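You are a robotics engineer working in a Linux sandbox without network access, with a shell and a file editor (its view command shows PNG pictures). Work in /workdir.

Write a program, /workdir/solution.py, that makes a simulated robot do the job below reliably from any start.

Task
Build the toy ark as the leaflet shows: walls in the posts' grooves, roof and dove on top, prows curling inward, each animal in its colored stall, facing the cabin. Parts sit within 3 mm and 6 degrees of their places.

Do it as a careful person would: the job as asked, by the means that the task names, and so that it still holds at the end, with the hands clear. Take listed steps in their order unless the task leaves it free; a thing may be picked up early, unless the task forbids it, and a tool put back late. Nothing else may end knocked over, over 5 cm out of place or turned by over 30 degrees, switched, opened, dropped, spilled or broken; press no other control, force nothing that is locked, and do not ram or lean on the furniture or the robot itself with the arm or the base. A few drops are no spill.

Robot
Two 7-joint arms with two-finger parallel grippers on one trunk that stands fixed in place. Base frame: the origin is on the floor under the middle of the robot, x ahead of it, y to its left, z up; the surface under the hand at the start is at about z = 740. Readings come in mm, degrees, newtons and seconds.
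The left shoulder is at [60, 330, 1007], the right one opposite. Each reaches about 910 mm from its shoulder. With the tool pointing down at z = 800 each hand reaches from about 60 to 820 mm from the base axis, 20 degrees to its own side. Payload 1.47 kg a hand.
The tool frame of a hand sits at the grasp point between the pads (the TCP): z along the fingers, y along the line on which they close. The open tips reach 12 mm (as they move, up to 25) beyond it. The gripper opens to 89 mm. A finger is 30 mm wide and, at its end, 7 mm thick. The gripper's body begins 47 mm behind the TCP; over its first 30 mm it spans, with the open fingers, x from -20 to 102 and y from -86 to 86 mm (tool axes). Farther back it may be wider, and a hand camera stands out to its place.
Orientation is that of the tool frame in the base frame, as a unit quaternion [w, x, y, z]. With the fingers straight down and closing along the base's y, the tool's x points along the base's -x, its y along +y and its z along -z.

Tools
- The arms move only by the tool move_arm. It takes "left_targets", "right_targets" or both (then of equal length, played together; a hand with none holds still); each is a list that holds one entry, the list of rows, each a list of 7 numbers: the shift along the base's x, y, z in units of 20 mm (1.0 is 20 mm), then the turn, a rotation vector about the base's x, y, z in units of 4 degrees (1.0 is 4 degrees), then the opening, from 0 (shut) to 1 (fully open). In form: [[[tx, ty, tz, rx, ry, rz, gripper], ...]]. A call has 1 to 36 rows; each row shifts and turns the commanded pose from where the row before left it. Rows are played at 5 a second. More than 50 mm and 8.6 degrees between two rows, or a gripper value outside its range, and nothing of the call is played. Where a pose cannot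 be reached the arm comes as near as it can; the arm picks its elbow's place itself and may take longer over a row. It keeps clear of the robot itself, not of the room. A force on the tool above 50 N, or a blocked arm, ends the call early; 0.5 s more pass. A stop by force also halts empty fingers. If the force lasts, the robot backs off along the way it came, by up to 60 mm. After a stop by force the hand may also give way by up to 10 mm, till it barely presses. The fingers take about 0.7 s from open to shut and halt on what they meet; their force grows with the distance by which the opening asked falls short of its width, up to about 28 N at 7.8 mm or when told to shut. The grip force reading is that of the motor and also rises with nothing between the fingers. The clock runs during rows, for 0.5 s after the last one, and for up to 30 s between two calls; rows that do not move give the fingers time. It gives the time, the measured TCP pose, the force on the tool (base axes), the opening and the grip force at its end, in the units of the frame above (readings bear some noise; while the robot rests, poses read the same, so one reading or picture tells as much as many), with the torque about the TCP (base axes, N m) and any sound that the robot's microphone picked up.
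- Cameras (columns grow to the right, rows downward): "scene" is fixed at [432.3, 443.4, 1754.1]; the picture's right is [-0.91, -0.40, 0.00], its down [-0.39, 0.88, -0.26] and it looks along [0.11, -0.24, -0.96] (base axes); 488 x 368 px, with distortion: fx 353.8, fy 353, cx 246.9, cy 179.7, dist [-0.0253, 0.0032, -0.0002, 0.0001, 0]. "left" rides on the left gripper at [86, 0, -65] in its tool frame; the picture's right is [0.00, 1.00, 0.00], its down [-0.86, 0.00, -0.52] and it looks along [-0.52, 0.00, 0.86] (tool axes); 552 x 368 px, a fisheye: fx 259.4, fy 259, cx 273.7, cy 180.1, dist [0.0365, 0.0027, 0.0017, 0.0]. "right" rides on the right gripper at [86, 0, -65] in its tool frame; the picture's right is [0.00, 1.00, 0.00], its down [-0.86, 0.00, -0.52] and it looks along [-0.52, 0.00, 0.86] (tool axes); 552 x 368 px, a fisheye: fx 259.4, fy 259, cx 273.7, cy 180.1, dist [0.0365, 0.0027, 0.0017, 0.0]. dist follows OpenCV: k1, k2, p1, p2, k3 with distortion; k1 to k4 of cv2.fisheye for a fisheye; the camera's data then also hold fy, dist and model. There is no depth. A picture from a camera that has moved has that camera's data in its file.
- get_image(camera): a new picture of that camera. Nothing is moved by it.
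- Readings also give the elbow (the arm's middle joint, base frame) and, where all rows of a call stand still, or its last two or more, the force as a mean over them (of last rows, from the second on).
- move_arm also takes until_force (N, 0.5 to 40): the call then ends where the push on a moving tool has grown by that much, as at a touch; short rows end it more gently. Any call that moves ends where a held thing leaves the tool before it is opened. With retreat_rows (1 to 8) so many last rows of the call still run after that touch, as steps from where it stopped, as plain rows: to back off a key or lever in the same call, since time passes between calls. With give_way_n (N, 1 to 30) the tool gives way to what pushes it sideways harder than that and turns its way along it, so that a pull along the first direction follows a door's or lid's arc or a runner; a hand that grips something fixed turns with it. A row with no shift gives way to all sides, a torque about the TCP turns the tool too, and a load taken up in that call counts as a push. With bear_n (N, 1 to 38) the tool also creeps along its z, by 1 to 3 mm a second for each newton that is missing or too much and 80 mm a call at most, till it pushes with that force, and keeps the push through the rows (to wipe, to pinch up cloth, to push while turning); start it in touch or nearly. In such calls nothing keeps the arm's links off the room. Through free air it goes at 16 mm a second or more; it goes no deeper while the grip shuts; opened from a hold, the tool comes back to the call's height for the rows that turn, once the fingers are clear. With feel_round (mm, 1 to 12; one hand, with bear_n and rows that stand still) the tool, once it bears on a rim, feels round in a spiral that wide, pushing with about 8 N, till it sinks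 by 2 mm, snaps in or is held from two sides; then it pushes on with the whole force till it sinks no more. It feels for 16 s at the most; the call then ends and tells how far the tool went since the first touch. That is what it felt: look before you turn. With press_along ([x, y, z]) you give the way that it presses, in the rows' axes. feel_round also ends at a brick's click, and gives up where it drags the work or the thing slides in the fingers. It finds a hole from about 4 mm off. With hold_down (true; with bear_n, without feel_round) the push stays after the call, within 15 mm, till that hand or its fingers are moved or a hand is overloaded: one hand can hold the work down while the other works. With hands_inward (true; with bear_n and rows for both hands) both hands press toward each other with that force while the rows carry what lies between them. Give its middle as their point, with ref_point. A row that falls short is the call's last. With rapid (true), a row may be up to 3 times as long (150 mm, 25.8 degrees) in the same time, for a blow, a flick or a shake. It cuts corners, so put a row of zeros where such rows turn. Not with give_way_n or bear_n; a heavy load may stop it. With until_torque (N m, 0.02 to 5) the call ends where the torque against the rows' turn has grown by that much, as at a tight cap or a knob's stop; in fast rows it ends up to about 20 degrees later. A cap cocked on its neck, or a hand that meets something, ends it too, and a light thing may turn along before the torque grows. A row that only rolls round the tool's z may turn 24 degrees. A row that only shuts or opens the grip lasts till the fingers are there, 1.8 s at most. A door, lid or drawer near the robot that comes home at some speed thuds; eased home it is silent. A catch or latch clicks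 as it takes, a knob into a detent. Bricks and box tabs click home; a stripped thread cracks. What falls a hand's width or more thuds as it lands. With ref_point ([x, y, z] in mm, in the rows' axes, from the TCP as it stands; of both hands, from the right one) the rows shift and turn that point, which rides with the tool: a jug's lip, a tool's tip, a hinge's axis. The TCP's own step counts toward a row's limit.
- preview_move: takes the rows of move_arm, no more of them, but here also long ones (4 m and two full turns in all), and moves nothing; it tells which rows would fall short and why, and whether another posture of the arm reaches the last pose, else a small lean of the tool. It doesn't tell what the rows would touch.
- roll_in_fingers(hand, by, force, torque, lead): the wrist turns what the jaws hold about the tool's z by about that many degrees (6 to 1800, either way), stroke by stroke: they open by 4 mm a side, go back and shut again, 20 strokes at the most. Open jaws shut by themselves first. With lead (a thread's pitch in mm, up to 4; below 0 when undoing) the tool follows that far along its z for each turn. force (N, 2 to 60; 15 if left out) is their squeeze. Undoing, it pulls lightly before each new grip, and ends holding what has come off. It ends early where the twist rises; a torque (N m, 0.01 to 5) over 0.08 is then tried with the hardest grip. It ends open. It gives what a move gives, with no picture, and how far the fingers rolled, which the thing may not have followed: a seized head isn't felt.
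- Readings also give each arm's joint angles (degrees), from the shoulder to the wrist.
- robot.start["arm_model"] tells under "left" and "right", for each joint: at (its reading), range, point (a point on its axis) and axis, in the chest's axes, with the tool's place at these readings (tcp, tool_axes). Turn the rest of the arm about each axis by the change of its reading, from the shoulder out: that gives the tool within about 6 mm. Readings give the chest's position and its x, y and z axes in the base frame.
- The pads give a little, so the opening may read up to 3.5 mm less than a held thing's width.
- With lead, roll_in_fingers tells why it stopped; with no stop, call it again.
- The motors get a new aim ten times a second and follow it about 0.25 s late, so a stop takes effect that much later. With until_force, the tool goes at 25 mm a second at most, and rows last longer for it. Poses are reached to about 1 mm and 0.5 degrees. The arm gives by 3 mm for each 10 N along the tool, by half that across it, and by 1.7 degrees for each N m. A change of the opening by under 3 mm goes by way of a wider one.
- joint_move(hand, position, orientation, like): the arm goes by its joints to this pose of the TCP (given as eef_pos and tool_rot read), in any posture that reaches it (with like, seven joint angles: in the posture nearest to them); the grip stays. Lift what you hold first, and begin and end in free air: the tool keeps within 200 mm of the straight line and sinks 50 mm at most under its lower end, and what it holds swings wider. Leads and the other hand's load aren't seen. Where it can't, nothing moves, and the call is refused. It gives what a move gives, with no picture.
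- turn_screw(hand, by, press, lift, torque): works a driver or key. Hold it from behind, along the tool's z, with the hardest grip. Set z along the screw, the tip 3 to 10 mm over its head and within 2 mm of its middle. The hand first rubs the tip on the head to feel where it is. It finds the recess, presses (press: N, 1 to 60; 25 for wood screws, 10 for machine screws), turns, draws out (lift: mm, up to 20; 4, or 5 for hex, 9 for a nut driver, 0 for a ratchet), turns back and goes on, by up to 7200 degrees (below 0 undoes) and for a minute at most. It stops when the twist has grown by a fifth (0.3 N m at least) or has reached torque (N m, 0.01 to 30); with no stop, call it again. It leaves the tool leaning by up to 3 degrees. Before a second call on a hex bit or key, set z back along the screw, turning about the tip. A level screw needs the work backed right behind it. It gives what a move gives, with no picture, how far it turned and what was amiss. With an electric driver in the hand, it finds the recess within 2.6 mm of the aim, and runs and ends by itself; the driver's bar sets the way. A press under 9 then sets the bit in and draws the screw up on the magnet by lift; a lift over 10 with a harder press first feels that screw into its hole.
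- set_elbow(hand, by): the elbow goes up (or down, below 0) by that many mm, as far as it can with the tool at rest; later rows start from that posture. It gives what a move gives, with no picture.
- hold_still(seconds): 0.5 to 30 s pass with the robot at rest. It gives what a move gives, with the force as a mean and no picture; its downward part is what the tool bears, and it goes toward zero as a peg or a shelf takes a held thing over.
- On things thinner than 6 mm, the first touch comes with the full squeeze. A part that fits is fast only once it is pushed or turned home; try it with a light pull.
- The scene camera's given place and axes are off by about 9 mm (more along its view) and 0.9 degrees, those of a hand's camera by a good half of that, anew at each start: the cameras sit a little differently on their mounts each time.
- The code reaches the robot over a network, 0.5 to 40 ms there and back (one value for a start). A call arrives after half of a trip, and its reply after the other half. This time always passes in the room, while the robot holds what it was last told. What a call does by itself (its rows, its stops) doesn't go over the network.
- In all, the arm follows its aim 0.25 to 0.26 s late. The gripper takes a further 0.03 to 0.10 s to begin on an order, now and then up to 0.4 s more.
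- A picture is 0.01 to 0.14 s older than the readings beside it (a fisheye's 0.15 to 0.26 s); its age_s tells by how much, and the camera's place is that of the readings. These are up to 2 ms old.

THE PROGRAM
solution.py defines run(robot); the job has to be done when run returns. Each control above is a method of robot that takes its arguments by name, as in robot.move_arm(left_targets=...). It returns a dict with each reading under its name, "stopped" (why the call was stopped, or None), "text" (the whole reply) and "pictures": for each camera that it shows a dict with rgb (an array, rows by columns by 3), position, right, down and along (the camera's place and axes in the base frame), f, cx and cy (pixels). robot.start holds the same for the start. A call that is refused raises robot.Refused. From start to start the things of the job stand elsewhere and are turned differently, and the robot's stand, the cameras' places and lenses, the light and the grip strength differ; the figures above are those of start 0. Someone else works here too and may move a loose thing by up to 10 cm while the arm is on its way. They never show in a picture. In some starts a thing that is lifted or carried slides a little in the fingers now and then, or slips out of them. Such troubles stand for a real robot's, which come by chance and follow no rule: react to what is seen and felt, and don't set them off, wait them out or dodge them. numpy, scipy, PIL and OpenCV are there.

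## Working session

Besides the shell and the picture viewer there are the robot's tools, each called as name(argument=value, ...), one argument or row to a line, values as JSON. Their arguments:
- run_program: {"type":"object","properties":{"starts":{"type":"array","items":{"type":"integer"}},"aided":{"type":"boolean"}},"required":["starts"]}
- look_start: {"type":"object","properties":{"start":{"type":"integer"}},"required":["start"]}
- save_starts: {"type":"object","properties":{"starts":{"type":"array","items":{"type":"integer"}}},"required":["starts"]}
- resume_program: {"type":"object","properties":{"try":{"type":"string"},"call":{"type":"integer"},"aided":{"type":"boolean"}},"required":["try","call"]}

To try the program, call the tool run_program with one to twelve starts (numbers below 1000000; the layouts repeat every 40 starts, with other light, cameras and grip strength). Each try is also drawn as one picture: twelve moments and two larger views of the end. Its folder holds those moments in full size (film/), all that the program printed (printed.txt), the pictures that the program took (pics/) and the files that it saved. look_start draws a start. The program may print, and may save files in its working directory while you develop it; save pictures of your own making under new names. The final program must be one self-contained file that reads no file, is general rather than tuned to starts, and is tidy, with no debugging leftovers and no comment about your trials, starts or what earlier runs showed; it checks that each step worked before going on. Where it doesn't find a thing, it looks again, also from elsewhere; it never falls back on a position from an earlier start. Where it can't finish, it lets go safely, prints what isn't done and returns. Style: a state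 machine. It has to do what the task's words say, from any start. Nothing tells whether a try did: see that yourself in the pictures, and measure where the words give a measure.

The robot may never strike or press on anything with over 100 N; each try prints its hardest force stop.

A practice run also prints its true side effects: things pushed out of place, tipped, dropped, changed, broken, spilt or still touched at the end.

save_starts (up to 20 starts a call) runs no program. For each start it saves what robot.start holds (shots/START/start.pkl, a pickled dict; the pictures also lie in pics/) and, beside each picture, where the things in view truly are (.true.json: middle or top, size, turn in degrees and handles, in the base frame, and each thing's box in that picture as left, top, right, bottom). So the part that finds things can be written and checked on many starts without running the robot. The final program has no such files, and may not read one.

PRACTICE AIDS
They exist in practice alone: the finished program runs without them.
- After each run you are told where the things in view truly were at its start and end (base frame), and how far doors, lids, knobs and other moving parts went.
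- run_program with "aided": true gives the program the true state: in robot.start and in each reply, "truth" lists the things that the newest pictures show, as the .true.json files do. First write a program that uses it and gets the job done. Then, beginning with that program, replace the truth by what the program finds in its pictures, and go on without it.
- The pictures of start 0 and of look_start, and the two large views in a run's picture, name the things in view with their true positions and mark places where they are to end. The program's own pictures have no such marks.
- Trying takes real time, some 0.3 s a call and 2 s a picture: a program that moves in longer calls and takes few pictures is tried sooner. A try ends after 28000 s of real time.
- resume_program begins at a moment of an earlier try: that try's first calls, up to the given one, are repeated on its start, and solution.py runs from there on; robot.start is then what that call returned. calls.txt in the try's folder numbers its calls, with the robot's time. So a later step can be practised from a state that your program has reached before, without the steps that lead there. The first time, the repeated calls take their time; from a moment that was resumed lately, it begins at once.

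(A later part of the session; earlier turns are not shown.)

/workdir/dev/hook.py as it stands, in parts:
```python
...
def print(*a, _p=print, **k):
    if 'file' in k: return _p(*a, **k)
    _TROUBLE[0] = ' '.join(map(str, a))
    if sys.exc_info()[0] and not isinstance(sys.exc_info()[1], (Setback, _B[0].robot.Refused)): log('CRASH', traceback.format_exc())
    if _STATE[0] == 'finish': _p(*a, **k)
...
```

```bash
cd /workdir; cat src/g_build.py
```

```text
# ------------------------------------------------------------------ the job

SWEEP = [(500, 400, 980, 180, 15), (640, 380, 980, 180, 35), (560, 330, 960, -90, 0), (430, 170, 960, -45, 0),
         (520, 60, 980, 90, 0), (620, 80, 980, 180, 35)]
DECK_VIEWS = [(90, 180, 0, 145), (130, -90, 0, 145), (20, 90, 0, 145), (60, 180, 30, 160)]
SAG = 62.0  # a move by the joints may sink 50 mm below its ends
SEARCHES, MOVES_PER_JOB, LOOKS_PER_MOVE, SETBACKS = 3, 20, 4, 40


class Builder:
    """The state machine: each state acts, checks what came of it and returns the next state."""

    def __init__(self, robot):
        self.robot, self.scene = robot, Scene()
        self.arms = [Arm(robot, side) for side in ("left", "right")]
        self.move = self.origin = None
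        self.views, self.sought, self.moves = [], [], Counter()
        self.searches = self.looks = self.setbacks = self.inspections = 0

    def run(self):
        state = self.survey
        while state:
            state = self.step(state)
        undone = Counter(job.name for job in self.scene.open_jobs())
        print("Not done: " + ", ".join(f"{count} x {name}" for name, count in undone.items()) if undone
              else "The ark is built.")

    def step(self, state):
        """Run one state; whatever goes wrong in it leads to recovery, and too much of that to the end."""
        try:
            return state()
        except Exception as trouble:
            print(f"{state.__name__}: {trouble}")
            self.setbacks += 1
            return None if self.setbacks > SETBACKS + 3 else self.finish if self.setbacks > SETBACKS else self.recover

    # -------------------------------------------------------------- helpers

    def held(self):
        return next((part for part in self.scene.parts if part.anchor in self.arms), None)

    def insist_on_hold(self):
        if self.move.arm.width < 2.5:
            raise Setback(f"the {self.move.thing.name} has left the fingers")

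    def suits(self, place, room=0.0):
        """Whether the held part, as it lies in the fingers, can be taken to the place."""
        _, part, arm, grasp, _, _ = self.move
        return place is self.origin or (
            (place.pose @ inverse(part.offset))[2, 2] < -0.45 and
            Planner(self.scene, self.arms).fits(arm, part, place, grasp._replace(tool=inverse(part.offset)), room))

    def go(self, arm, goal, *then):
        """Take one arm to the goal, with the other one out of its way."""
        other = self.arms[arm is self.arms[0]]
        self.cross(other, other.parking)
        self.cross(arm, goal, *then)

    def cross(self, arm, goal, *then):
        """Carry a part low, so that it has not far to fall; else go by the joints, above everything."""
        if alike(arm.aim, goal, 1, 1):
            return
        part, road = self.held(), []
        hangs = [-(hand_solid(0).corners @ end[2, :3]).min() for end in (arm.aim, goal)]
        if part and part.anchor is arm:
            hangs.append(part.hang)
            road = Planner(self.scene, self.arms).low_road(arm, part, goal, *then)
        if road:
            arm.skim(road, goal)
        else:
            arm.travel(goal, self.scene.top() + SAG + max(hangs), *then)

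    def tour(self, arm, poses):
        """Pictures from those of the poses that the arm can take."""
        views = []
        for pose in poses:
            pose = arm.aloft(pose, self.scene.top() + (130 if self.held() else 40))
            if arm.reaches([pose]):
                self.go(arm, pose)
                views.append(arm.look())
        return views

    def sweep(self, arms):
        """Pictures of the whole table, from other places with each search."""
        back, swing = 25 * self.searches, 20 * self.searches
        return [view for arm in arms for view in self.tour(arm, [
            shift(x - back, y * arm.sign, z) @ down((yaw + swing) * arm.sign, lean) for x, y, z, yaw, lean in SWEEP])]

    def circle_round(self, arm, point):
        """Pictures of a spot from all sides."""
        return self.tour(arm, [shift(point[:2], self.scene.table + 170) @ down(yaw * arm.sign, lean) @ shift(out * X)
                               for yaw, lean, out in ((-80, 0, 15), (180, 15, 0), (80, 0, 15), (10, 0, 15))])

    def watch(self, arm, thing):
        """Look from where the arm is, and insist that the thing is still in its place."""
        view = arm.look()
        if not self.scene.confirm(thing, [view]):
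            thing.lose()
        self.scene.notice_gaps(view)
        if thing.pose is None:
            raise Setback(f"the {thing.name} is not seen where it was")
        return view

    # -------------------------------------------------------------- finding things

    def survey(self):
        """Find the hull, adjust both cameras on its deck, and find everything else."""
        scene, hull = self.scene, self.scene.hull
        hull.pose, far = None, self.sweep(self.arms)
        table = np.array([(x, y, scene.table) for x in range(470, 800, 6) for y in range(-330, 330, 6)])
        for arm in self.arms:
            arm.camera.mount = NOMINAL_MOUNT
            shown = [(view, table[view.shows(table, []) & (length(table - view.eye) < 450)])
                     for view in far if view.camera is arm.camera]
            arm.camera.learn_colours(np.vstack([view.colours(view.project(points)[None])[0] for view, points in shown]))
        scene.search([hull], far, DECK, 0.3)
        if hull.pose is None:
            raise Setback("the hull is not seen")
        calibrate(hull, far, (10, 7, 4))
        hull.pose = scene.judge("hull", hull.pose, best_views(far, hull.middle, 100, [], 6), [], ON_LEVEL)[1].pose
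        views = far + [view for arm in self.arms[::-1] for view in self.tour(arm, [
            shift(hull.pose[:2, 3] + (0, side * arm.sign), scene.table + height) @ down(yaw * arm.sign, lean)
            for side, yaw, lean, height in DECK_VIEWS])]
        if calibrate(hull, views, COARSE) < 0.76 - 0.1 * self.searches:
            raise Setback("the pictures of the hull do not agree")
        scene.table = hull.pose[2, 3]
        scene.search_fixtures(views)
        scene.search_parts(views)
        scene.map_table(views)
        self.views = views
        return self.choose

    def search(self):
        """Look for what is missing: around where it was last seen, then everywhere and around the likeliest spot."""
        scene, part = self.scene, self.held()
        arms = [part.anchor] if part else self.arms
        spots = [thing.last_seen for thing in scene.missing() if thing.last_seen is not None]
        spot = spots[0] if spots and not self.searches else scene.suspect
        self.views = self.views[-20:] + self.sweep(arms) if self.searches or not spots else []
        if spot is not None:
            self.views += self.circle_round(min(arms, key=lambda arm: length(arm.shoulder - spot)), spot)
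        self.searches += 1
        scene.search([scene.hull], self.views, DECK, 0.6)
        if scene.hull.pose is not None:
            if scene.missing([scene.leaflet, scene.rack, scene.holder]) and len(self.views) > 3:
                scene.search_fixtures(self.views)
            scene.search_parts(self.views, CONVINCING + 0.13 * (SEARCHES - self.searches))
            scene.review_rack(self.views)
        self.sought = scene.missing()
        return self.choose

    def inspect(self):
        """Look the work over from all sides; a part that does not sit right is taken up again."""
        scene = self.scene
        self.inspections += 1
        views = [view for arm in self.arms
                 for view in self.circle_round(arm, scene.hull.middle + 110 * arm.sign * Y)]
        if not scene.confirm(scene.hull, views):
            scene.hull.lose()
            return self.choose
        before = scene.open_jobs()
        for part in scene.known():
            if part.job and part.name not in ("post", *WALLS):
                scene.examine(part, views)
        scene.settle()
        return self.finish if scene.open_jobs() == before else self.choose

    # -------------------------------------------------------------- moving things

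    def choose(self):
        """Decide on the next move: for the first open job, in the leaflet's order, that can be done."""
        scene, planner = self.scene, Planner(self.scene, self.arms)
        if any(thing not in self.sought for thing in scene.missing()):
            self.sought, self.searches = scene.missing(), 0
        if scene.missing([scene.hull, *scene.parts]) and self.searches < SEARCHES:
            return self.search
        if scene.hull.pose is None:
            return self.finish
        scene.settle()
        if self.held():
            return self.replan
        for job in scene.ready_jobs():
            self.move = planner.next_move(job) if self.moves[job] < MOVES_PER_JOB else None
            if self.move:
                self.moves[job] += 1
                self.move.thing.moves += 1
                self.looks = 0
                return self.approach
        return self.inspect if self.inspections < SEARCHES else self.finish

    def approach(self):
        """Hover above the thing and make sure of its pose."""
        _, thing, arm, grasp, _, pull = self.move
        expected = Place(thing.pose)
        self.go(arm, shift(HOVER * Z) @ thing.pose @ grasp.tool, thing.pose @ grasp.tool)
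        arm.grip(grasp.opening)
        self.watch(arm, thing)
        if any(part not in self.sought for part in self.scene.missing()):
            return self.choose
        if not expected.holds(thing, 5, 10):
            return self.choose
        return self.pick if pull is None else self.drag

    def drag(self):
        """Draw the thing with a fingertip behind an edge, or else on top of it; it is then looked for afresh."""
        _, thing, arm, grasp, _, pull = self.move
        hook = thing.pose @ grasp.tool
        thing.slides += 1
        thing.lose()
        arm.edge(shift(16 * Z) @ hook)
        touched = arm.steer(np.eye(4), hook, 1, 2, 3)
        if arm.pose[2, 3] > hook[2, 3] + (4 if grasp.square else 12):
            raise Setback(f"the finger met something above its hold on the {thing.name}")
        if grasp.square:
            arm.glide(shift(2 * touched * Z) @ arm.aim)
            arm.glide(shift(pull) @ arm.aim, 5, 12)
            arm.glide(shift(-3 * unit(pull)) @ arm.aim)
        else:
            arm.wipe(np.outer(np.linspace(-0.2, 1, 25).clip(0), pull[:2]), 3)
        arm.glide(arm.within_reach(shift(HOVER * Z) @ arm.aim))
        return self.choose

    def pick(self):
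        """Go down, shut the fingers, check the width between them, and lift."""
        _, part, arm, grasp, _, _ = self.move
        tool = part.pose @ grasp.tool
        gain = 0.7 if abs(tool[2, 1]) < 0.03 else 1
        if arm.glide(raised(tool, 35), 5, 4) or arm.steer(np.eye(4), tool, gain, 5, 4):
            arm.barred.append(shift(HOVER * Z) @ tool)
            part.lose()
            raise Setback(f"the hand met something on its way down to the {part.name}")
        arm.grip(0)
        if abs(arm.width + 1 - grasp.width) > (2.5 if grasp.square else 8):
            arm.barred.append(shift(HOVER * Z) @ tool)
            part.lose()
            raise Setback(f"the fingers closed to {arm.width:.0f} mm on the {part.name}, not {grasp.width:.0f}")
        error = inverse(tool) @ arm.pose
        self.origin = Place(part.pose, cost=1.0)
        self.scene.unprop(part)
        part.anchor, part.job = arm, None
        part.offset = inverse(grasp.tool @ shift(error[:3, 3] * (X + Z)) @ turn(twist(np.eye(4), error) * Y))
        arm.edge(shift(HOVER * Z) @ arm.aim, 10)
        return self.transport if (grasp.square or part.name in WALLS) and part.play != ADRIFT else self.measure

    def measure(self):
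        """Show the held part to the other hand's camera, from three sides, to see how it lies in the fingers."""
        _, part, arm, grasp, _, _ = self.move
        other, towards, views = self.arms[arm is self.arms[0]], 80 * arm.sign, []
        points = np.vstack([carry(thing.pose, thing.model.cloud) for thing in self.scene.known(part)])
        floor = points[points[:, 0] < 540 + part.hang, 2].max(initial=self.scene.table + 40)
        height = max(floor + HEADROOM + part.hang, self.scene.top() + 25)
        shows = [shift(510, 80 * arm.sign, height) @ down(towards + (90 + roll) * arm.sign) for roll in (-45, 0, 45)]
        self.go(arm, shows[0], shows[1])
        viewpoint = shift(carry(shows[1] @ part.offset, part.model.middle)) @ down(towards + 180, 70, towards)
        viewpoint = viewpoint @ shift(-30, 0, -95 - part.model.radius)
        other.travel(viewpoint @ shift(-70 * Z), self.scene.top() + 90, viewpoint)
        other.glide(viewpoint)
        for show in shows:
            arm.glide(show)
            arm.rest()
            views.append(other.look())
            views[-1].tool = inverse(arm.pose) @ other.pose
        other.glide(viewpoint @ shift(-70 * Z))
        self.insist_on_hold()
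        part.offset = fit_in_hand(part, views, arm.width, grasp.square)
        return self.replan

    def transport(self):
        """Carry the part to a point above its place."""
        _, part, arm, _, place, _ = self.move
        tool = place.pose @ inverse(part.offset)
        self.looks += 1
        self.go(arm, shift(place.rise * Z) @ tool, tool)
        return self.align

    def align(self):
        """Above the place: see where it is now, and whether the part has slid in the fingers."""
        _, part, arm, _, place, _ = self.move
        view = self.watch(arm, place.anchor) if place.anchor in self.scene.parts + [self.scene.hull] else arm.look()
        self.insist_on_hold()
        if self.looks == 1 and self.move.grasp.square and part.name not in WALLS and slippage(part, view):
            return self.measure
        return self.insert if self.suits(place) else self.replan

    def replan(self):
        """With a part in the hand: go on to its place if that still can be done, or else set it down."""
        _, part, _, _, place, _ = self.move
        unseated = place.anchor in self.scene.parts and not place.anchor.job
        if unseated or self.looks >= LOOKS_PER_MOVE or not self.suits(place):
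            stops = sorted(Planner(self.scene, self.arms).stops(part, lying=True), key=lambda stop: (
                stop.cost + 10 * (stop.pose[2, 2] < 0.9)))
            place = next((stop for stop in stops if self.suits(stop, 1.5)), self.origin)
            self.move, self.looks = self.move._replace(place=place), 1
        return self.transport

    def sunk(self):
        """How far the held part's foot is below the rim of its place."""
        _, part, _, _, place, _ = self.move
        self.insist_on_hold()
        return place.pose[2, 3] + place.depth - part.pose[2, 3]

    def insert(self):
        """Lower the part; where it meets the rim, feel for the opening."""
        _, part, arm, _, place, _ = self.move
        rim, wall = shift(place.depth * Z) @ place.pose, part.name in WALLS
        for attempt in range(8 if wall else min(self.looks, 2)):
            miss = 0.3 * np.sqrt(attempt * self.looks) * turn(Z, 137.5 * attempt + 90 * self.looks)[:3, 0]
            touched = any(arm.steer(part.offset, shift(miss + height * Z) @ rim, gain)
                          for height, gain in ((12, 1), (5, 1), (2.5, 0.5))[bool(attempt):])
            touched = touched or arm.glide(shift(-7 * Z) @ arm.aim, 1.5, 2.5)
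            if not place.depth and touched and (self.sunk() > -2 or self.looks > 2):
                return self.release
            if self.sunk() < -0.9 - 0.6 * self.looks:
                break
            for radius in () if wall or not place.depth else (1.0, 1.6, 2.2):
                if self.sunk() < 2.5:
                    arm.rub(radius, 2.5)
            if self.sunk() > 2.5:
                return self.press
            arm.glide(shift(6 * Z) @ arm.aim)
        return self.withdraw

    def press(self):
        """Take the part down till it bears, ease it on if that is short of its seat, and check the depth."""
        _, part, arm, _, place, _ = self.move
        for radius in (0.6, 1.2, 0):
            bears = (arm.glide(shift(min(self.sunk() - place.depth - 2, -2) * Z) @ arm.aim, 3, 2.5) or
                     arm.glide(shift(-6 * Z) @ arm.aim, 2, 2.5))
            short = place.depth - self.sunk()
            if short < 1.3:
                break
            if radius:
                arm.rub(radius, 5)
        leeway = 1 + 0.6 * self.looks
        if not (bears and -3 - leeway < short < (18 if part.name in WALLS and place.depth > 18 else leeway)):
            return self.withdraw
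        return self.centre if place.anchor in self.scene.parts else self.release

    def centre(self):
        """The roof has play between the walls: draw it to their middle by the dove, before that is let go."""
        _, dove, arm, _, place, _ = self.move
        arm.glide(shift((self.scene.hull.pose - dove.pose)[:2, 3], 1) @ arm.aim, 1.5, 3)
        place.anchor.pose = shift((dove.pose - place.pose)[:2, 3], 0) @ place.anchor.pose
        return self.release

    def withdraw(self):
        """Lift a part that did not go in, to measure it and try again."""
        _, part, arm, _, place, _ = self.move
        arm.glide(shift((place.rise - place.depth + self.sunk()) * Z) @ arm.aim)
        if self.looks >= LOOKS_PER_MOVE:
            raise Setback(f"the {part.name} does not go into its place")
        return self.measure

    def release(self):
        """Let go, rise, and see that the part stays in its place."""
        _, part, arm, grasp, place, _ = self.move
        part.attach(None)
        part.pose, part.play = place.pose, IN_SLOT if place.anchor else ON_LEVEL
        arm.grip(grasp.opening)
        arm.edge(arm.within_reach(raised(arm.aim, HOVER)))
        self.watch(arm, part)
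        if part.name == "post" and place.anchor and arm.aim[2, 2] > -0.85:
            self.scene.confirm(part, self.circle_round(arm, part.middle))
        return self.choose

    # -------------------------------------------------------------- trouble, and the end

    def recover(self):
        """See what the hands hold, and back them away."""
        for arm in self.arms:
            arm.rest()
            arm.aim, part = arm.pose, self.held()
            if part and part.anchor is arm and arm.width < 2.5:
                part.lose()
            if not arm.opening and not (self.held() and part.anchor is arm):
                arm.grip(arm.width + 2 * GAP)
            if arm.pose[2, 3] < self.scene.top() + 30:
                arm.glide(arm.within_reach(shift(HOVER * Z) @ arm.aim), 5, 15)
        if self.views:
            return self.choose
        self.searches += 1
        return self.survey if self.searches < SEARCHES else self.finish

    def finish(self):
        """Put back what is still held, and take both hands clear."""
        part = self.held()
        if part:
            arm, tool = part.anchor, self.origin.pose @ inverse(part.offset)
            self.go(arm, shift(HOVER * Z) @ tool, tool)
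            arm.glide(shift(-2 * Z) @ tool, 3, 3)
            part.attach(None)
            arm.grip(arm.width + 2 * GAP)
        self.go(self.arms[0], self.arms[0].parking)


def run(robot):
    Builder(robot).run()
```

```bash
cd /workdir; cp solution.py /tmp/final_037.py; cat src/*.py | wc -l; wc -l solution.py; python -c "import ast;ast.parse(open('solution.py').read())"; head -30 solution.py; ls -t | head; ls -t tries 2>/dev/null | head -3
```

```text
2199
2203 solution.py
"""Builds the toy ark: posts, walls, animals, prows, roof and dove.

Every part has a solid model, which is found in the hand cameras' pictures by its paint and fitted to its edges.
A planner picks an arm and a grasp that suit both the part's place and its seat; it sets a part down in between, or
draws the hull nearer, where no single move will do. Parts go in by touch. The state machine at the end of the file
(Builder) checks each step by sight, grip width, force or depth, and takes a part up again if it is not in its seat.

Lengths are in mm and angles in degrees; a pose is a 4 x 4 matrix, in the base frame unless said otherwise.
"""
import itertools
from collections import Counter
from functools import cached_property, lru_cache
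from typing import NamedTuple

import cv2
import numpy as np
from scipy.ndimage import gaussian_filter, maximum_filter
from scipy.spatial import ConvexHull, cKDTree
from scipy.spatial.transform import Rotation

X, Y, Z = np.eye(3)


# ------------------------------------------------------------------ poses and solids

def shift(*step):
    pose = np.eye(4)
    pose[:3, 3] = np.hstack(step)
    return pose

solution.py
runs
tools
view
src
dev
shots
pics
start0
```

run_program(
  starts=[124,125,126,127,128,129,130,131,132,133,134,135],
  aided=false,
)

```text
start 124: the program ran to its end; ended at 1511 s after 882 calls; force stops 0; side effects: none; picture: runs/037_start124/film.png
truly, at the start (base frame, mm): ark hull middle [717.0, -65.0, 767.0], turned -90.0 degrees; grooved post middle [523.0, 222.0, 783.0], turned -82.0 degrees; grooved post middle [475.0, 242.0, 783.0], turned -4.0 degrees; grooved post middle [541.0, 304.0, 783.0], turned -2.0 degrees; grooved post middle [549.0, 143.0, 783.0], turned 103.0 degrees; door wall middle [675.0, 246.0, 782.0], turned 0.0 degrees; window wall middle [675.0, 322.0, 782.0], turned 0.0 degrees; end wall middle [675.0, 284.0, 782.0], turned 0.0 degrees; end wall middle [675.0, 208.0, 782.0], turned 0.0 degrees; ark roof middle [843.0, -400.0, 765.0], turned 32.0 degrees; curled prow middle [487.0, -399.0, 781.0], turned -90.0 degrees; curled prow middle [603.0, -399.0, 781.0], turned -90.0 degrees; wooden dove middle [504.0, -461.0, 765.0], turned 98.0 degrees; wooden sheep middle [582.0, -51.0, 759.0], turned -140.0 degrees; wooden sheep middle [628.0, -340.0, 759.0], turned 9.0 degrees; wooden giraffe middle [453.0, -83.0, 780.0], turned -94.0 degrees
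truly, at the end (base frame, mm): ark hull middle [664.0, -66.0, 767.0], turned -87.0 degrees; grooved post middle [625.0, -14.0, 823.0], turned 93.0 degrees; grooved post middle [697.0, -9.0, 823.0], turned 3.0 degrees; grooved post middle [631.0, -124.0, 823.0], turned -177.0 degrees; door wall middle [629.0, -69.0, 830.0], turned -87.0 degrees; end wall middle [668.0, -122.0, 830.0], turned 3.0 degrees; ark roof middle [665.0, -66.0, 883.0], turned 93.0 degrees; curled prow middle [653.0, 119.0, 815.0], turned 93.0 degrees; curled prow middle [675.0, -252.0, 815.0], turned -86.0 degrees; wooden dove middle [664.0, -66.0, 919.0], turned -87.0 degrees; wooden sheep middle [677.0, 77.0, 806.0], turned -87.0 degrees; wooden sheep middle [635.0, 75.0, 806.0], turned -87.0 degrees; wooden giraffe middle [680.0, 29.0, 827.0], turned -87.0 degrees; wooden giraffe middle [638.0, 27.0, 827.0], turned -87.0 degrees; wooden elephant middle [649.0, -162.0, 811.0], turned 93.0 degrees; wooden elephant middle [691.0, -161.0, 811.0], turned 93.0 degrees
pick: the fingers closed to 0 mm on the roof, not 16
The ark is built.

start 125: the program ran to its end; ended at 1103 s after 625 calls; force stops 0; side effects: none; picture: runs/037_start125/film.png
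truly, at the start (base frame, mm): ark hull middle [679.0, 11.0, 767.0], turned -90.0 degrees; grooved post middle [443.0, 365.0, 783.0], turned -83.0 degrees; grooved post middle [474.0, 253.0, 783.0], turned -4.0 degrees; grooved post middle [558.0, 258.0, 783.0], turned -31.0 degrees; grooved post middle [565.0, 327.0, 783.0], turned 61.0 degrees; door wall middle [675.0, 296.0, 782.0], turned 0.0 degrees; window wall middle [675.0, 372.0, 782.0], turned 0.0 degrees; end wall middle [675.0, 334.0, 782.0], turned 0.0 degrees; end wall middle [675.0, 258.0, 782.0], turned 0.0 degrees; ark roof middle [764.0, -330.0, 765.0], turned 42.0 degrees; curled prow middle [487.0, -349.0, 781.0], turned -90.0 degrees; curled prow middle [603.0, -349.0, 781.0], turned -90.0 degrees; wooden dove middle [521.0, -287.0, 765.0], turned -17.0 degrees; wooden sheep middle [504.0, 66.0, 759.0], turned -60.0 degrees; wooden sheep middle [457.0, -136.0, 759.0], turned 176.0 degrees; wooden giraffe middle [777.0, -29.0, 780.0], turned 86.0 degrees
truly, at the end (base frame, mm): ark hull middle [678.0, 11.0, 767.0], turned -92.0 degrees; grooved post middle [641.0, -43.0, 823.0], turned 178.0 degrees; grooved post middle [716.0, 65.0, 823.0], turned -2.0 degrees; grooved post middle [644.0, 67.0, 823.0], turned 89.0 degrees; door wall middle [643.0, 12.0, 830.0], turned -92.0 degrees; ark roof middle [678.0, 11.0, 883.0], turned 88.0 degrees; curled prow middle [673.0, -175.0, 815.0], turned -92.0 degrees; curled prow middle [684.0, 197.0, 815.0], turned 89.0 degrees; wooden dove middle [678.0, 11.0, 919.0], turned -92.0 degrees; wooden sheep middle [704.0, 154.0, 806.0], turned -92.0 degrees; wooden sheep middle [661.0, 154.0, 806.0], turned -91.0 degrees; wooden giraffe middle [660.0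, 106.0, 827.0], turned -92.0 degrees; wooden giraffe middle [702.0, 105.0, 827.0], turned -92.0 degrees; wooden elephant middle [696.0, -86.0, 811.0], turned 88.0 degrees; wooden elephant middle [655.0, -84.0, 811.0], turned 88.0 degrees; wooden lion middle [654.0, -132.0, 810.0], turned 88.0 degrees
The ark is built.

start 126: the program ran to its end; ended at 1153 s after 665 calls; force stops 0; side effects: none; picture: runs/037_start126/film.png
truly, at the start (base frame, mm): ark hull middle [664.0, 149.0, 767.0], turned -91.0 degrees; grooved post middle [542.0, 420.0, 783.0], turned -95.0 degrees; grooved post middle [476.0, 471.0, 783.0], turned -18.0 degrees; grooved post middle [531.0, 540.0, 783.0], turned -7.0 degrees; grooved post middle [551.0, 462.0, 783.0], turned 92.0 degrees; door wall middle [675.0, 446.0, 782.0], turned 0.0 degrees; window wall middle [675.0, 522.0, 782.0], turned 0.0 degrees; end wall middle [675.0, 484.0, 782.0], turned 0.0 degrees; end wall middle [675.0, 408.0, 782.0], turned 0.0 degrees; ark roof middle [747.0, -138.0, 765.0], turned 7.0 degrees; curled prow middle [487.0, -199.0, 781.0], turned -90.0 degrees; curled prow middle [603.0, -199.0, 781.0], turned -90.0 degrees; wooden dove middle [432.0, 51.0, 765.0], turned -54.0 degrees; wooden sheep middle [460.0, 284.0, 759.0], turned 153.0 degrees; wooden sheep middle [486.0, -61.0, 759.0], turned 76.0 degrees; wooden giraffe middle [788.0, 50.0, 780.0], turned -48.0 degrees
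truly, at the end (base frame, mm): ark hull middle [665.0, 148.0, 767.0], turned -91.0 degrees; grooved post middle [630.0, 203.0, 823.0], turned 89.0 degrees; grooved post middle [702.0, 202.0, 823.0], turned -1.0 degrees; grooved post middle [628.0, 94.0, 823.0], turned 179.0 degrees; door wall middle [629.0, 148.0, 830.0], turned -91.0 degrees; end wall middle [666.0, 202.0, 830.0], turned -1.0 degrees; ark roof middle [664.0, 147.0, 883.0], turned 89.0 degrees; curled prow middle [661.0, -38.0, 815.0], turned -91.0 degrees; curled prow middle [668.0, 334.0, 815.0], turned 89.0 degrees; wooden dove middle [664.0, 148.0, 919.0], turned -91.0 degrees; wooden sheep middle [688.0, 290.0, 806.0], turned -91.0 degrees; wooden sheep middle [646.0, 291.0, 806.0], turned -91.0 degrees; wooden giraffe middle [646.0, 243.0, 827.0], turned -91.0 degrees; wooden giraffe middle [687.0, 243.0, 827.0], turned -91.0 degrees; wooden elephant middle [642.0, 53.0, 811.0], turned 89.0 degrees; wooden elephant middle [684.0, 52.0, 811.0], turned 89.0 degrees
The ark is built.

start 127: the program ran to its end; ended at 1458 s after 858 calls; force stops 0; side effects: none; picture: runs/037_start127/film.png
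truly, at the start (base frame, mm): ark hull middle [694.0, -44.0, 767.0], turned -91.0 degrees; grooved post middle [456.0, 323.0, 783.0], turned -114.0 degrees; grooved post middle [467.0, 238.0, 783.0], turned -13.0 degrees; grooved post middle [548.0, 304.0, 783.0], turned -16.0 degrees; grooved post middle [546.0, 221.0, 783.0], turned 81.0 degrees; door wall middle [675.0, 246.0, 782.0], turned 0.0 degrees; window wall middle [675.0, 322.0, 782.0], turned 0.0 degrees; end wall middle [675.0, 284.0, 782.0], turned 0.0 degrees; end wall middle [675.0, 208.0, 782.0], turned 0.0 degrees; ark roof middle [831.0, -393.0, 765.0], turned 105.0 degrees; curled prow middle [487.0, -399.0, 781.0], turned -90.0 degrees; curled prow middle [603.0, -399.0, 781.0], turned -90.0 degrees; wooden dove middle [694.0, -336.0, 765.0], turned 66.0 degrees; wooden sheep middle [523.0, -262.0, 759.0], turned 9.0 degrees; wooden sheep middle [478.0, -64.0, 759.0], turned -178.0 degrees; wooden giraffe middle [603.0, 237.0, 780.0], turned -91.0 degrees
truly, at the end (base frame, mm): ark hull middle [675.0, -44.0, 767.0], turned -87.0 degrees; grooved post middle [637.0, 9.0, 823.0], turned 93.0 degrees; grooved post middle [708.0, 13.0, 823.0], turned 3.0 degrees; grooved post middle [642.0, -101.0, 823.0], turned -177.0 degrees; door wall middle [639.0, -46.0, 830.0], turned -87.0 degrees; end wall middle [672.0, 11.0, 830.0], turned 3.0 degrees; ark roof middle [675.0, -45.0, 883.0], turned 92.0 degrees; curled prow middle [685.0, -230.0, 815.0], turned -87.0 degrees; curled prow middle [666.0, 141.0, 815.0], turned 93.0 degrees; wooden dove middle [675.0, -44.0, 919.0], turned -88.0 degrees; wooden sheep middle [647.0, 97.0, 806.0], turned -87.0 degrees; wooden sheep middle [689.0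, 99.0, 806.0], turned -87.0 degrees; wooden giraffe middle [649.0, 50.0, 827.0], turned -87.0 degrees; wooden giraffe middle [692.0, 51.0, 827.0], turned -87.0 degrees; wooden elephant middle [659.0, -141.0, 811.0], turned 93.0 degrees; wooden elephant middle [701.0, -139.0, 811.0], turned 93.0 degrees
transport: the right arm was stopped in row 10 (right hand): the held thing left the tool; the commanded pose is now the measured one
approach: the dove is not seen where it was
The ark is built.

start 128: the program ran to its end; ended at 3389 s after 1971 calls; force stops 0; side effects: ark stem2 on the floor; picture: runs/037_start128/film.png
truly, at the start (base frame, mm): ark hull middle [717.0, -4.0, 767.0], turned -91.0 degrees; grooved post middle [530.0, 354.0, 783.0], turned -80.0 degrees; grooved post middle [571.0, 235.0, 783.0], turned 16.0 degrees; grooved post middle [619.0, 384.0, 783.0], turned -31.0 degrees; grooved post middle [547.0, 278.0, 783.0], turned 106.0 degrees; door wall middle [725.0, 296.0, 782.0], turned 0.0 degrees; window wall middle [725.0, 372.0, 782.0], turned 0.0 degrees; end wall middle [725.0, 334.0, 782.0], turned 0.0 degrees; end wall middle [725.0, 258.0, 782.0], turned 0.0 degrees; ark roof middle [809.0, -321.0, 765.0], turned -97.0 degrees; curled prow middle [537.0, -349.0, 781.0], turned -90.0 degrees; curled prow middle [653.0, -349.0, 781.0], turned -90.0 degrees; wooden dove middle [534.0, -280.0, 765.0], turned -27.0 degrees; wooden sheep middle [535.0, 88.0, 759.0], turned -59.0 degrees; wooden sheep middle [530.0, -186.0, 759.0], turned 79.0 degrees; wooden giraffe middle [837.0, -50.0, 780.0], turned 159.0 degrees
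truly, at the end (base frame, mm): ark hull middle [695.0, -2.0, 767.0], turned -88.0 degrees; grooved post middle [729.0, 54.0, 823.0], turned 2.0 degrees; grooved post middle [657.0, 51.0, 823.0], turned 92.0 degrees; grooved post middle [661.0, -59.0, 823.0], turned -178.0 degrees; door wall middle [659.0, -4.0, 830.0], turned -88.0 degrees; ark roof middle [696.0, -3.0, 883.0], turned -89.0 degrees; curled prow middle [701.0, -188.0, 815.0], turned -88.0 degrees; wooden dove middle [696.0, -2.0, 919.0], turned -88.0 degrees; wooden sheep middle [711.0, 141.0, 806.0], turned -88.0 degrees; wooden sheep middle [670.0, 140.0, 806.0], turned -88.0 degrees; wooden giraffe middle [713.0, 93.0, 827.0], turned -88.0 degrees; wooden giraffe middle [672.0, 92.0, 827.0], turned -88.0 degrees; wooden elephant middle [719.0, -98.0, 811.0], turned 92.0 degrees; wooden elephant middle [677.0, -99.0, 811.0], turned 92.0 degrees; wooden lion middle [679.0, -147.0, 810.0], turned 92.0 degrees; wooden lion middle [721.0, -145.0, 810.0], turned 92.0 degrees
transport: the right arm was stopped in row 11 (right hand): the held thing left the tool; the commanded pose is now the measured one
pick: the fingers closed to 0 mm on the prow, not 14
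measure: the left arm was stopped in row 1 (left hand): the held thing left the tool; the commanded pose is now the measured one
Not done: 1 x prow

start 129: the program ran to its end; ended at 1297 s after 750 calls; force stops 0; side effects: none; picture: runs/037_start129/film.png
truly, at the start (base frame, mm): ark hull middle [683.0, 46.0, 767.0], turned -88.0 degrees; grooved post middle [575.0, 360.0, 783.0], turned -110.0 degrees; grooved post middle [459.0, 316.0, 783.0], turned -19.0 degrees; grooved post middle [465.0, 403.0, 783.0], turned -6.0 degrees; grooved post middle [495.0, 254.0, 783.0], turned 78.0 degrees; door wall middle [675.0, 346.0, 782.0], turned 0.0 degrees; window wall middle [675.0, 422.0, 782.0], turned 0.0 degrees; end wall middle [675.0, 384.0, 782.0], turned 0.0 degrees; end wall middle [675.0, 308.0, 782.0], turned 0.0 degrees; ark roof middle [873.0, -230.0, 765.0], turned -53.0 degrees; curled prow middle [487.0, -299.0, 781.0], turned -90.0 degrees; curled prow middle [603.0, -299.0, 781.0], turned -90.0 degrees; wooden dove middle [530.0, -356.0, 765.0], turned 20.0 degrees; wooden sheep middle [538.0, 437.0, 759.0], turned -151.0 degrees; wooden sheep middle [481.0, -209.0, 759.0], turned 74.0 degrees; wooden giraffe middle [543.0, -226.0, 780.0], turned -102.0 degrees
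truly, at the end (base frame, mm): ark hull middle [685.0, 46.0, 767.0], turned -88.0 degrees; grooved post middle [719.0, 102.0, 823.0], turned 2.0 degrees; grooved post middle [646.0, 100.0, 823.0], turned 92.0 degrees; grooved post middle [651.0, -10.0, 823.0], turned -178.0 degrees; door wall middle [648.0, 45.0, 830.0], turned -87.0 degrees; end wall middle [682.0, 101.0, 830.0], turned 2.0 degrees; ark roof middle [685.0, 46.0, 883.0], turned 92.0 degrees; curled prow middle [692.0, -140.0, 815.0], turned -88.0 degrees; curled prow middle [678.0, 232.0, 815.0], turned 92.0 degrees; wooden dove middle [685.0, 47.0, 919.0], turned -88.0 degrees; wooden sheep middle [701.0, 189.0, 806.0], turned -88.0 degrees; wooden sheep middle [658.0, 188.0, 806.0], turned -87.0 degrees; wooden giraffe middle [702.0, 142.0, 827.0], turned -88.0 degrees; wooden giraffe middle [660.0, 140.0, 827.0], turned -88.0 degrees; wooden elephant middle [667.0, -51.0, 811.0], turned 92.0 degrees; wooden elephant middle [709.0, -49.0, 811.0], turned 93.0 degrees
align: the hull is not seen where it was
The ark is built.

start 130: the program ran to its end; ended at 1107 s after 626 calls; force stops 0; side effects: none; picture: runs/037_start130/film.png
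truly, at the start (base frame, mm): ark hull middle [675.0, -50.0, 767.0], turned -90.0 degrees; grooved post middle [462.0, 320.0, 783.0], turned -96.0 degrees; grooved post middle [572.0, 237.0, 783.0], turned -18.0 degrees; grooved post middle [578.0, 317.0, 783.0], turned -20.0 degrees; grooved post middle [471.0, 187.0, 783.0], turned 120.0 degrees; door wall middle [675.0, 246.0, 782.0], turned 0.0 degrees; window wall middle [675.0, 322.0, 782.0], turned 0.0 degrees; end wall middle [675.0, 284.0, 782.0], turned 0.0 degrees; end wall middle [675.0, 208.0, 782.0], turned 0.0 degrees; ark roof middle [812.0, -353.0, 765.0], turned 59.0 degrees; curled prow middle [487.0, -399.0, 781.0], turned -90.0 degrees; curled prow middle [603.0, -399.0, 781.0], turned -90.0 degrees; wooden dove middle [492.0, -223.0, 765.0], turned 6.0 degrees; wooden sheep middle [539.0, -46.0, 759.0], turned -133.0 degrees; wooden sheep middle [561.0, 70.0, 759.0], turned 64.0 degrees; wooden giraffe middle [515.0, -120.0, 780.0], turned 57.0 degrees
truly, at the end (base frame, mm): ark hull middle [676.0, -51.0, 767.0], turned -89.0 degrees; grooved post middle [640.0, 4.0, 823.0], turned 91.0 degrees; grooved post middle [641.0, -106.0, 823.0], turned -179.0 degrees; grooved post middle [712.0, 5.0, 823.0], turned 1.0 degrees; door wall middle [641.0, -51.0, 830.0], turned -89.0 degrees; ark roof middle [676.0, -50.0, 883.0], turned 90.0 degrees; curled prow middle [678.0, -236.0, 815.0], turned -90.0 degrees; curled prow middle [675.0, 135.0, 815.0], turned 91.0 degrees; wooden dove middle [676.0, -50.0, 919.0], turned -89.0 degrees; wooden sheep middle [696.0, 93.0, 806.0], turned -89.0 degrees; wooden sheep middle [654.0, 92.0, 806.0], turned -89.0 degrees; wooden giraffe middle [697.0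, 45.0, 827.0], turned -89.0 degrees; wooden giraffe middle [654.0, 45.0, 827.0], turned -89.0 degrees; wooden elephant middle [699.0, -146.0, 811.0], turned 91.0 degrees; wooden elephant middle [657.0, -147.0, 811.0], turned 91.0 degrees; wooden lion middle [699.0, -194.0, 810.0], turned 91.0 degrees
The ark is built.

start 131: the program ran to its end; ended at 1301 s after 768 calls; force stops 0; side effects: none; picture: runs/037_start131/film.png
truly, at the start (base frame, mm): ark hull middle [727.0, 22.0, 767.0], turned -90.0 degrees; grooved post middle [512.0, 370.0, 783.0], turned -111.0 degrees; grooved post middle [620.0, 312.0, 783.0], turned 6.0 degrees; grooved post middle [633.0, 374.0, 783.0], turned 0.0 degrees; grooved post middle [580.0, 340.0, 783.0], turned 61.0 degrees; door wall middle [725.0, 296.0, 782.0], turned 0.0 degrees; window wall middle [725.0, 372.0, 782.0], turned 0.0 degrees; end wall middle [725.0, 334.0, 782.0], turned 0.0 degrees; end wall middle [725.0, 258.0, 782.0], turned 0.0 degrees; ark roof middle [927.0, -332.0, 765.0], turned -33.0 degrees; curled prow middle [537.0, -349.0, 781.0], turned -90.0 degrees; curled prow middle [653.0, -349.0, 781.0], turned -90.0 degrees; wooden dove middle [587.0, -159.0, 765.0], turned -140.0 degrees; wooden sheep middle [517.0, -118.0, 759.0], turned 9.0 degrees; wooden sheep middle [850.0, -23.0, 759.0], turned -83.0 degrees; wooden giraffe middle [627.0, -92.0, 780.0], turned 82.0 degrees
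truly, at the end (base frame, mm): ark hull middle [693.0, 21.0, 767.0], turned -90.0 degrees; grooved post middle [657.0, -34.0, 823.0], turned -180.0 degrees; grooved post middle [729.0, 76.0, 823.0], turned 0.0 degrees; grooved post middle [657.0, 76.0, 823.0], turned 90.0 degrees; door wall middle [657.0, 21.0, 830.0], turned -90.0 degrees; ark roof middle [693.0, 21.0, 883.0], turned 90.0 degrees; curled prow middle [693.0, 207.0, 815.0], turned 89.0 degrees; curled prow middle [693.0, -165.0, 815.0], turned -90.0 degrees; wooden dove middle [692.0, 22.0, 919.0], turned -91.0 degrees; wooden sheep middle [672.0, 164.0, 806.0], turned -90.0 degrees; wooden sheep middle [713.0, 163.0, 806.0], turned -90.0 degrees; wooden giraffe middle [714.0, 115.0, 827.0], turned -90.0 degrees; wooden giraffe middle [672.0, 115.0, 827.0], turned -90.0 degrees; wooden elephant middle [672.0, -74.0, 811.0], turned 90.0 degrees; wooden elephant middle [714.0, -75.0, 811.0], turned 90.0 degrees; wooden lion middle [714.0, -123.0, 810.0], turned 90.0 degrees
The ark is built.

start 132: the program ran to its end; ended at 1893 s after 1101 calls; force stops 0; side effects: ark sheep2 on the floor; picture: runs/037_start132/film.png
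truly, at the start (base frame, mm): ark hull middle [717.0, 140.0, 767.0], turned -89.0 degrees; grooved post middle [447.0, 413.0, 783.0], turned -54.0 degrees; grooved post middle [570.0, 491.0, 783.0], turned -19.0 degrees; grooved post middle [486.0, 518.0, 783.0], turned -7.0 degrees; grooved post middle [529.0, 516.0, 783.0], turned 87.0 degrees; door wall middle [675.0, 446.0, 782.0], turned 0.0 degrees; window wall middle [675.0, 522.0, 782.0], turned 0.0 degrees; end wall middle [675.0, 484.0, 782.0], turned 0.0 degrees; end wall middle [675.0, 408.0, 782.0], turned 0.0 degrees; ark roof middle [707.0, -191.0, 765.0], turned -81.0 degrees; curled prow middle [487.0, -199.0, 781.0], turned -90.0 degrees; curled prow middle [603.0, -199.0, 781.0], turned -90.0 degrees; wooden dove middle [820.0, -175.0, 765.0], turned -45.0 degrees; wooden sheep middle [454.0, 183.0, 759.0], turned -82.0 degrees; wooden sheep middle [543.0, -125.0, 759.0], turned 93.0 degrees; wooden giraffe middle [594.0, -50.0, 780.0], turned 14.0 degrees
truly, at the end (base frame, mm): ark hull middle [698.0, 139.0, 767.0], turned -92.0 degrees; grooved post middle [731.0, 82.0, 823.0], turned -92.0 degrees; grooved post middle [659.0, 85.0, 823.0], turned 178.0 degrees; grooved post middle [736.0, 192.0, 823.0], turned -3.0 degrees; grooved post middle [664.0, 195.0, 823.0], turned 88.0 degrees; door wall middle [662.0, 139.0, 830.0], turned -92.0 degrees; end wall middle [695.0, 84.0, 830.0], turned -2.0 degrees; ark roof middle [697.0, 139.0, 883.0], turned -93.0 degrees; curled prow middle [690.0, -47.0, 815.0], turned -92.0 degrees; curled prow middle [706.0, 325.0, 815.0], turned 87.0 degrees; wooden dove middle [697.0, 139.0, 919.0], turned -93.0 degrees; wooden sheep middle [725.0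, 280.0, 806.0], turned -92.0 degrees; wooden giraffe middle [681.0, 235.0, 827.0], turned -92.0 degrees; wooden giraffe middle [722.0, 233.0, 827.0], turned -93.0 degrees; wooden elephant middle [715.0, 43.0, 811.0], turned 88.0 degrees; wooden elephant middle [672.0, 44.0, 811.0], turned 88.0 degrees
measure: the right arm was stopped (left hand): the held thing left the tool; the commanded pose is now the measured one
transport: the left arm was stopped in row 16 (left hand): the held thing left the tool; the commanded pose is now the measured one
Not done: 1 x sheep

start 133: the program ran to its end; ended at 1538 s after 904 calls; force stops 0; side effects: none; picture: runs/037_start133/film.png
truly, at the start (base frame, mm): ark hull middle [675.0, 150.0, 767.0], turned -90.0 degrees; grooved post middle [429.0, 467.0, 783.0], turned -87.0 degrees; grooved post middle [549.0, 336.0, 783.0], turned -16.0 degrees; grooved post middle [510.0, 542.0, 783.0], turned -9.0 degrees; grooved post middle [549.0, 468.0, 783.0], turned 60.0 degrees; door wall middle [675.0, 446.0, 782.0], turned 0.0 degrees; window wall middle [675.0, 522.0, 782.0], turned 0.0 degrees; end wall middle [675.0, 484.0, 782.0], turned 0.0 degrees; end wall middle [675.0, 408.0, 782.0], turned 0.0 degrees; ark roof middle [750.0, -226.0, 765.0], turned -1.0 degrees; curled prow middle [487.0, -199.0, 781.0], turned -90.0 degrees; curled prow middle [603.0, -199.0, 781.0], turned -90.0 degrees; wooden dove middle [522.0, -91.0, 765.0], turned -31.0 degrees; wooden sheep middle [563.0, 391.0, 759.0], turned -15.0 degrees; wooden sheep middle [467.0, 31.0, 759.0], turned 30.0 degrees; wooden giraffe middle [621.0, -91.0, 780.0], turned -138.0 degrees
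truly, at the end (base frame, mm): ark hull middle [676.0, 149.0, 767.0], turned -91.0 degrees; grooved post middle [640.0, 94.0, 823.0], turned 179.0 degrees; grooved post middle [712.0, 94.0, 823.0], turned -91.0 degrees; grooved post middle [640.0, 205.0, 823.0], turned 89.0 degrees; grooved post middle [713.0, 204.0, 823.0], turned 0.0 degrees; door wall middle [640.0, 149.0, 830.0], turned -91.0 degrees; end wall middle [676.0, 94.0, 830.0], turned 0.0 degrees; ark roof middle [678.0, 150.0, 883.0], turned 89.0 degrees; curled prow middle [674.0, -37.0, 815.0], turned -91.0 degrees; curled prow middle [678.0, 335.0, 815.0], turned 89.0 degrees; wooden dove middle [678.0, 151.0, 919.0], turned -91.0 degrees; wooden sheep middle [698.0, 291.0, 806.0], turned -91.0 degrees; wooden sheep middle [657.0, 293.0, 806.0], turned -91.0 degrees; wooden giraffe middle [656.0, 244.0, 827.0], turned -91.0 degrees; wooden giraffe middle [698.0, 244.0, 827.0], turned -91.0 degrees; wooden elephant middle [696.0, 53.0, 811.0], turned 89.0 degrees
transport: the left arm was stopped in row 3 (left hand): the held thing left the tool; the commanded pose is now the measured one
transport: the right arm was stopped (right hand): the held thing left the tool; the commanded pose is now the measured one
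The ark is built.

start 134: the program ran to its end; ended at 1237 s after 736 calls; force stops 0; side effects: none; picture: runs/037_start134/film.png
truly, at the start (base frame, mm): ark hull middle [722.0, 69.0, 767.0], turned -83.0 degrees; grooved post middle [542.0, 409.0, 783.0], turned -84.0 degrees; grooved post middle [582.0, 291.0, 783.0], turned 14.0 degrees; grooved post middle [632.0, 426.0, 783.0], turned 2.0 degrees; grooved post middle [615.0, 353.0, 783.0], turned 56.0 degrees; door wall middle [725.0, 346.0, 782.0], turned 0.0 degrees; window wall middle [725.0, 422.0, 782.0], turned 0.0 degrees; end wall middle [725.0, 384.0, 782.0], turned 0.0 degrees; end wall middle [725.0, 308.0, 782.0], turned 0.0 degrees; ark roof middle [868.0, -278.0, 765.0], turned -50.0 degrees; curled prow middle [537.0, -299.0, 781.0], turned -90.0 degrees; curled prow middle [653.0, -299.0, 781.0], turned -90.0 degrees; wooden dove middle [531.0, -168.0, 765.0], turned 30.0 degrees; wooden sheep middle [535.0, 182.0, 759.0], turned -89.0 degrees; wooden sheep middle [568.0, -222.0, 759.0], turned -2.0 degrees; wooden giraffe middle [517.0, -101.0, 780.0], turned 16.0 degrees
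truly, at the end (base frame, mm): ark hull middle [699.0, 66.0, 767.0], turned -89.0 degrees; grooved post middle [734.0, 121.0, 823.0], turned 1.0 degrees; grooved post middle [662.0, 120.0, 823.0], turned 91.0 degrees; grooved post middle [663.0, 10.0, 823.0], turned -179.0 degrees; door wall middle [663.0, 65.0, 830.0], turned -89.0 degrees; ark roof middle [699.0, 67.0, 883.0], turned 91.0 degrees; curled prow middle [701.0, -121.0, 815.0], turned -89.0 degrees; curled prow middle [697.0, 252.0, 815.0], turned 91.0 degrees; wooden dove middle [698.0, 67.0, 919.0], turned -89.0 degrees; wooden sheep middle [718.0, 208.0, 806.0], turned -89.0 degrees; wooden sheep middle [676.0, 208.0, 806.0], turned -89.0 degrees; wooden giraffe middle [719.0, 161.0, 827.0], turned -89.0 degrees; wooden giraffe middle [677.0, 160.0, 827.0], turned -89.0 degrees; wooden elephant middle [679.0, -30.0, 811.0], turned 90.0 degrees; wooden elephant middle [721.0, -29.0, 811.0], turned 90.0 degrees; wooden lion middle [679.0, -78.0, 810.0], turned 90.0 degrees
The ark is built.

start 135: the program ran to its end; ended at 1164 s after 679 calls; force stops 0; side effects: none; picture: runs/037_start135/film.png
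truly, at the start (base frame, mm): ark hull middle [715.0, 157.0, 767.0], turned -94.0 degrees; grooved post middle [484.0, 407.0, 783.0], turned -125.0 degrees; grooved post middle [476.0, 468.0, 783.0], turned -9.0 degrees; grooved post middle [536.0, 428.0, 783.0], turned 0.0 degrees; grooved post middle [525.0, 507.0, 783.0], turned 105.0 degrees; door wall middle [675.0, 446.0, 782.0], turned 0.0 degrees; window wall middle [675.0, 522.0, 782.0], turned 0.0 degrees; end wall middle [675.0, 484.0, 782.0], turned 0.0 degrees; end wall middle [675.0, 408.0, 782.0], turned 0.0 degrees; ark roof middle [759.0, -216.0, 765.0], turned 0.0 degrees; curled prow middle [487.0, -199.0, 781.0], turned -90.0 degrees; curled prow middle [603.0, -199.0, 781.0], turned -90.0 degrees; wooden dove middle [429.0, 81.0, 765.0], turned -87.0 degrees; wooden sheep middle [573.0, 503.0, 759.0], turned 118.0 degrees; wooden sheep middle [452.0, -48.0, 759.0], turned 1.0 degrees; wooden giraffe middle [498.0, 277.0, 780.0], turned 23.0 degrees
truly, at the end (base frame, mm): ark hull middle [695.0, 158.0, 767.0], turned -90.0 degrees; grooved post middle [659.0, 103.0, 823.0], turned -180.0 degrees; grooved post middle [731.0, 213.0, 823.0], turned 1.0 degrees; grooved post middle [658.0, 213.0, 823.0], turned 90.0 degrees; door wall middle [658.0, 158.0, 830.0], turned -90.0 degrees; ark roof middle [694.0, 158.0, 883.0], turned 90.0 degrees; curled prow middle [695.0, 344.0, 815.0], turned 90.0 degrees; curled prow middle [694.0, -28.0, 815.0], turned -91.0 degrees; wooden dove middle [694.0, 159.0, 919.0], turned -91.0 degrees; wooden sheep middle [674.0, 301.0, 806.0], turned -90.0 degrees; wooden sheep middle [716.0, 301.0, 806.0], turned -91.0 degrees; wooden giraffe middle [674.0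, 253.0, 827.0], turned -90.0 degrees; wooden giraffe middle [716.0, 253.0, 827.0], turned -90.0 degrees; wooden elephant middle [716.0, 62.0, 811.0], turned 90.0 degrees; wooden elephant middle [674.0, 62.0, 811.0], turned 90.0 degrees; wooden lion middle [715.0, 14.0, 810.0], turned 90.0 degrees
The ark is built.
```

```bash
cd /workdir; cmp solution.py /tmp/final_037.py && echo same_as_tested
cat /tmp/ends.py | head -20
timeout 40 python /tmp/ends.py 037 0 12 2>&1 | tail -3
python - <<'E'
import ast
def fs(p):
    s=open(p).read(); t=ast.parse(s); d={}
    for n in t.body:
        if isinstance(n,ast.FunctionDef): d[n.name]=ast.dump(n)
        if isinstance(n,ast.ClassDef):
            for m in n.body:
                if isinstance(m,ast.FunctionDef): d[n.name+'.'+m.name]=ast.dump(m)
    return d
a,b=fs('/tmp/final_033.py'),fs('solution.py')
print('changed:',[k for k in b if k in a and a[k]!=b[k]])
E
for s in 128 132; do echo == $s; grep -n -i "left the tool\|thud" runs/037_start$s/calls.txt | cut -c1-260 | head -8; done
```

```text
same_as_tested
import sys,glob,cv2,numpy as np
ims=[]
for d in sorted(glob.glob(f'/workdir/runs/{sys.argv[1]}_start*'))[int(sys.argv[2]):int(sys.argv[3])]:
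    fs=sorted((int(f.split('/')[-1].split('_')[0]),f) for f in glob.glob(d+'/pics/*.png'))
    row=[]
    for k in (-7,-5,-3,-1):
        im=cv2.imread(fs[k][1])[:290,96:456]; cv2.putText(im,d.split('start')[1],(4,14),0,.5,(0,255,255),1); row.append(im)
    ims.append(np.hstack(row))
cv2.imwrite('/workdir/view/b.png',np.vstack(ims))
changed: ['support', 'tumble', 'fit_in_hand', 'Scene.tumbled_candidates', 'grasps', 'Planner.fits', 'Planner.stops', 'Planner.draw_part', 'Builder.search', 'Builder.pick', 'Builder.replan', 'Builder.press']
== 128
== 132
```

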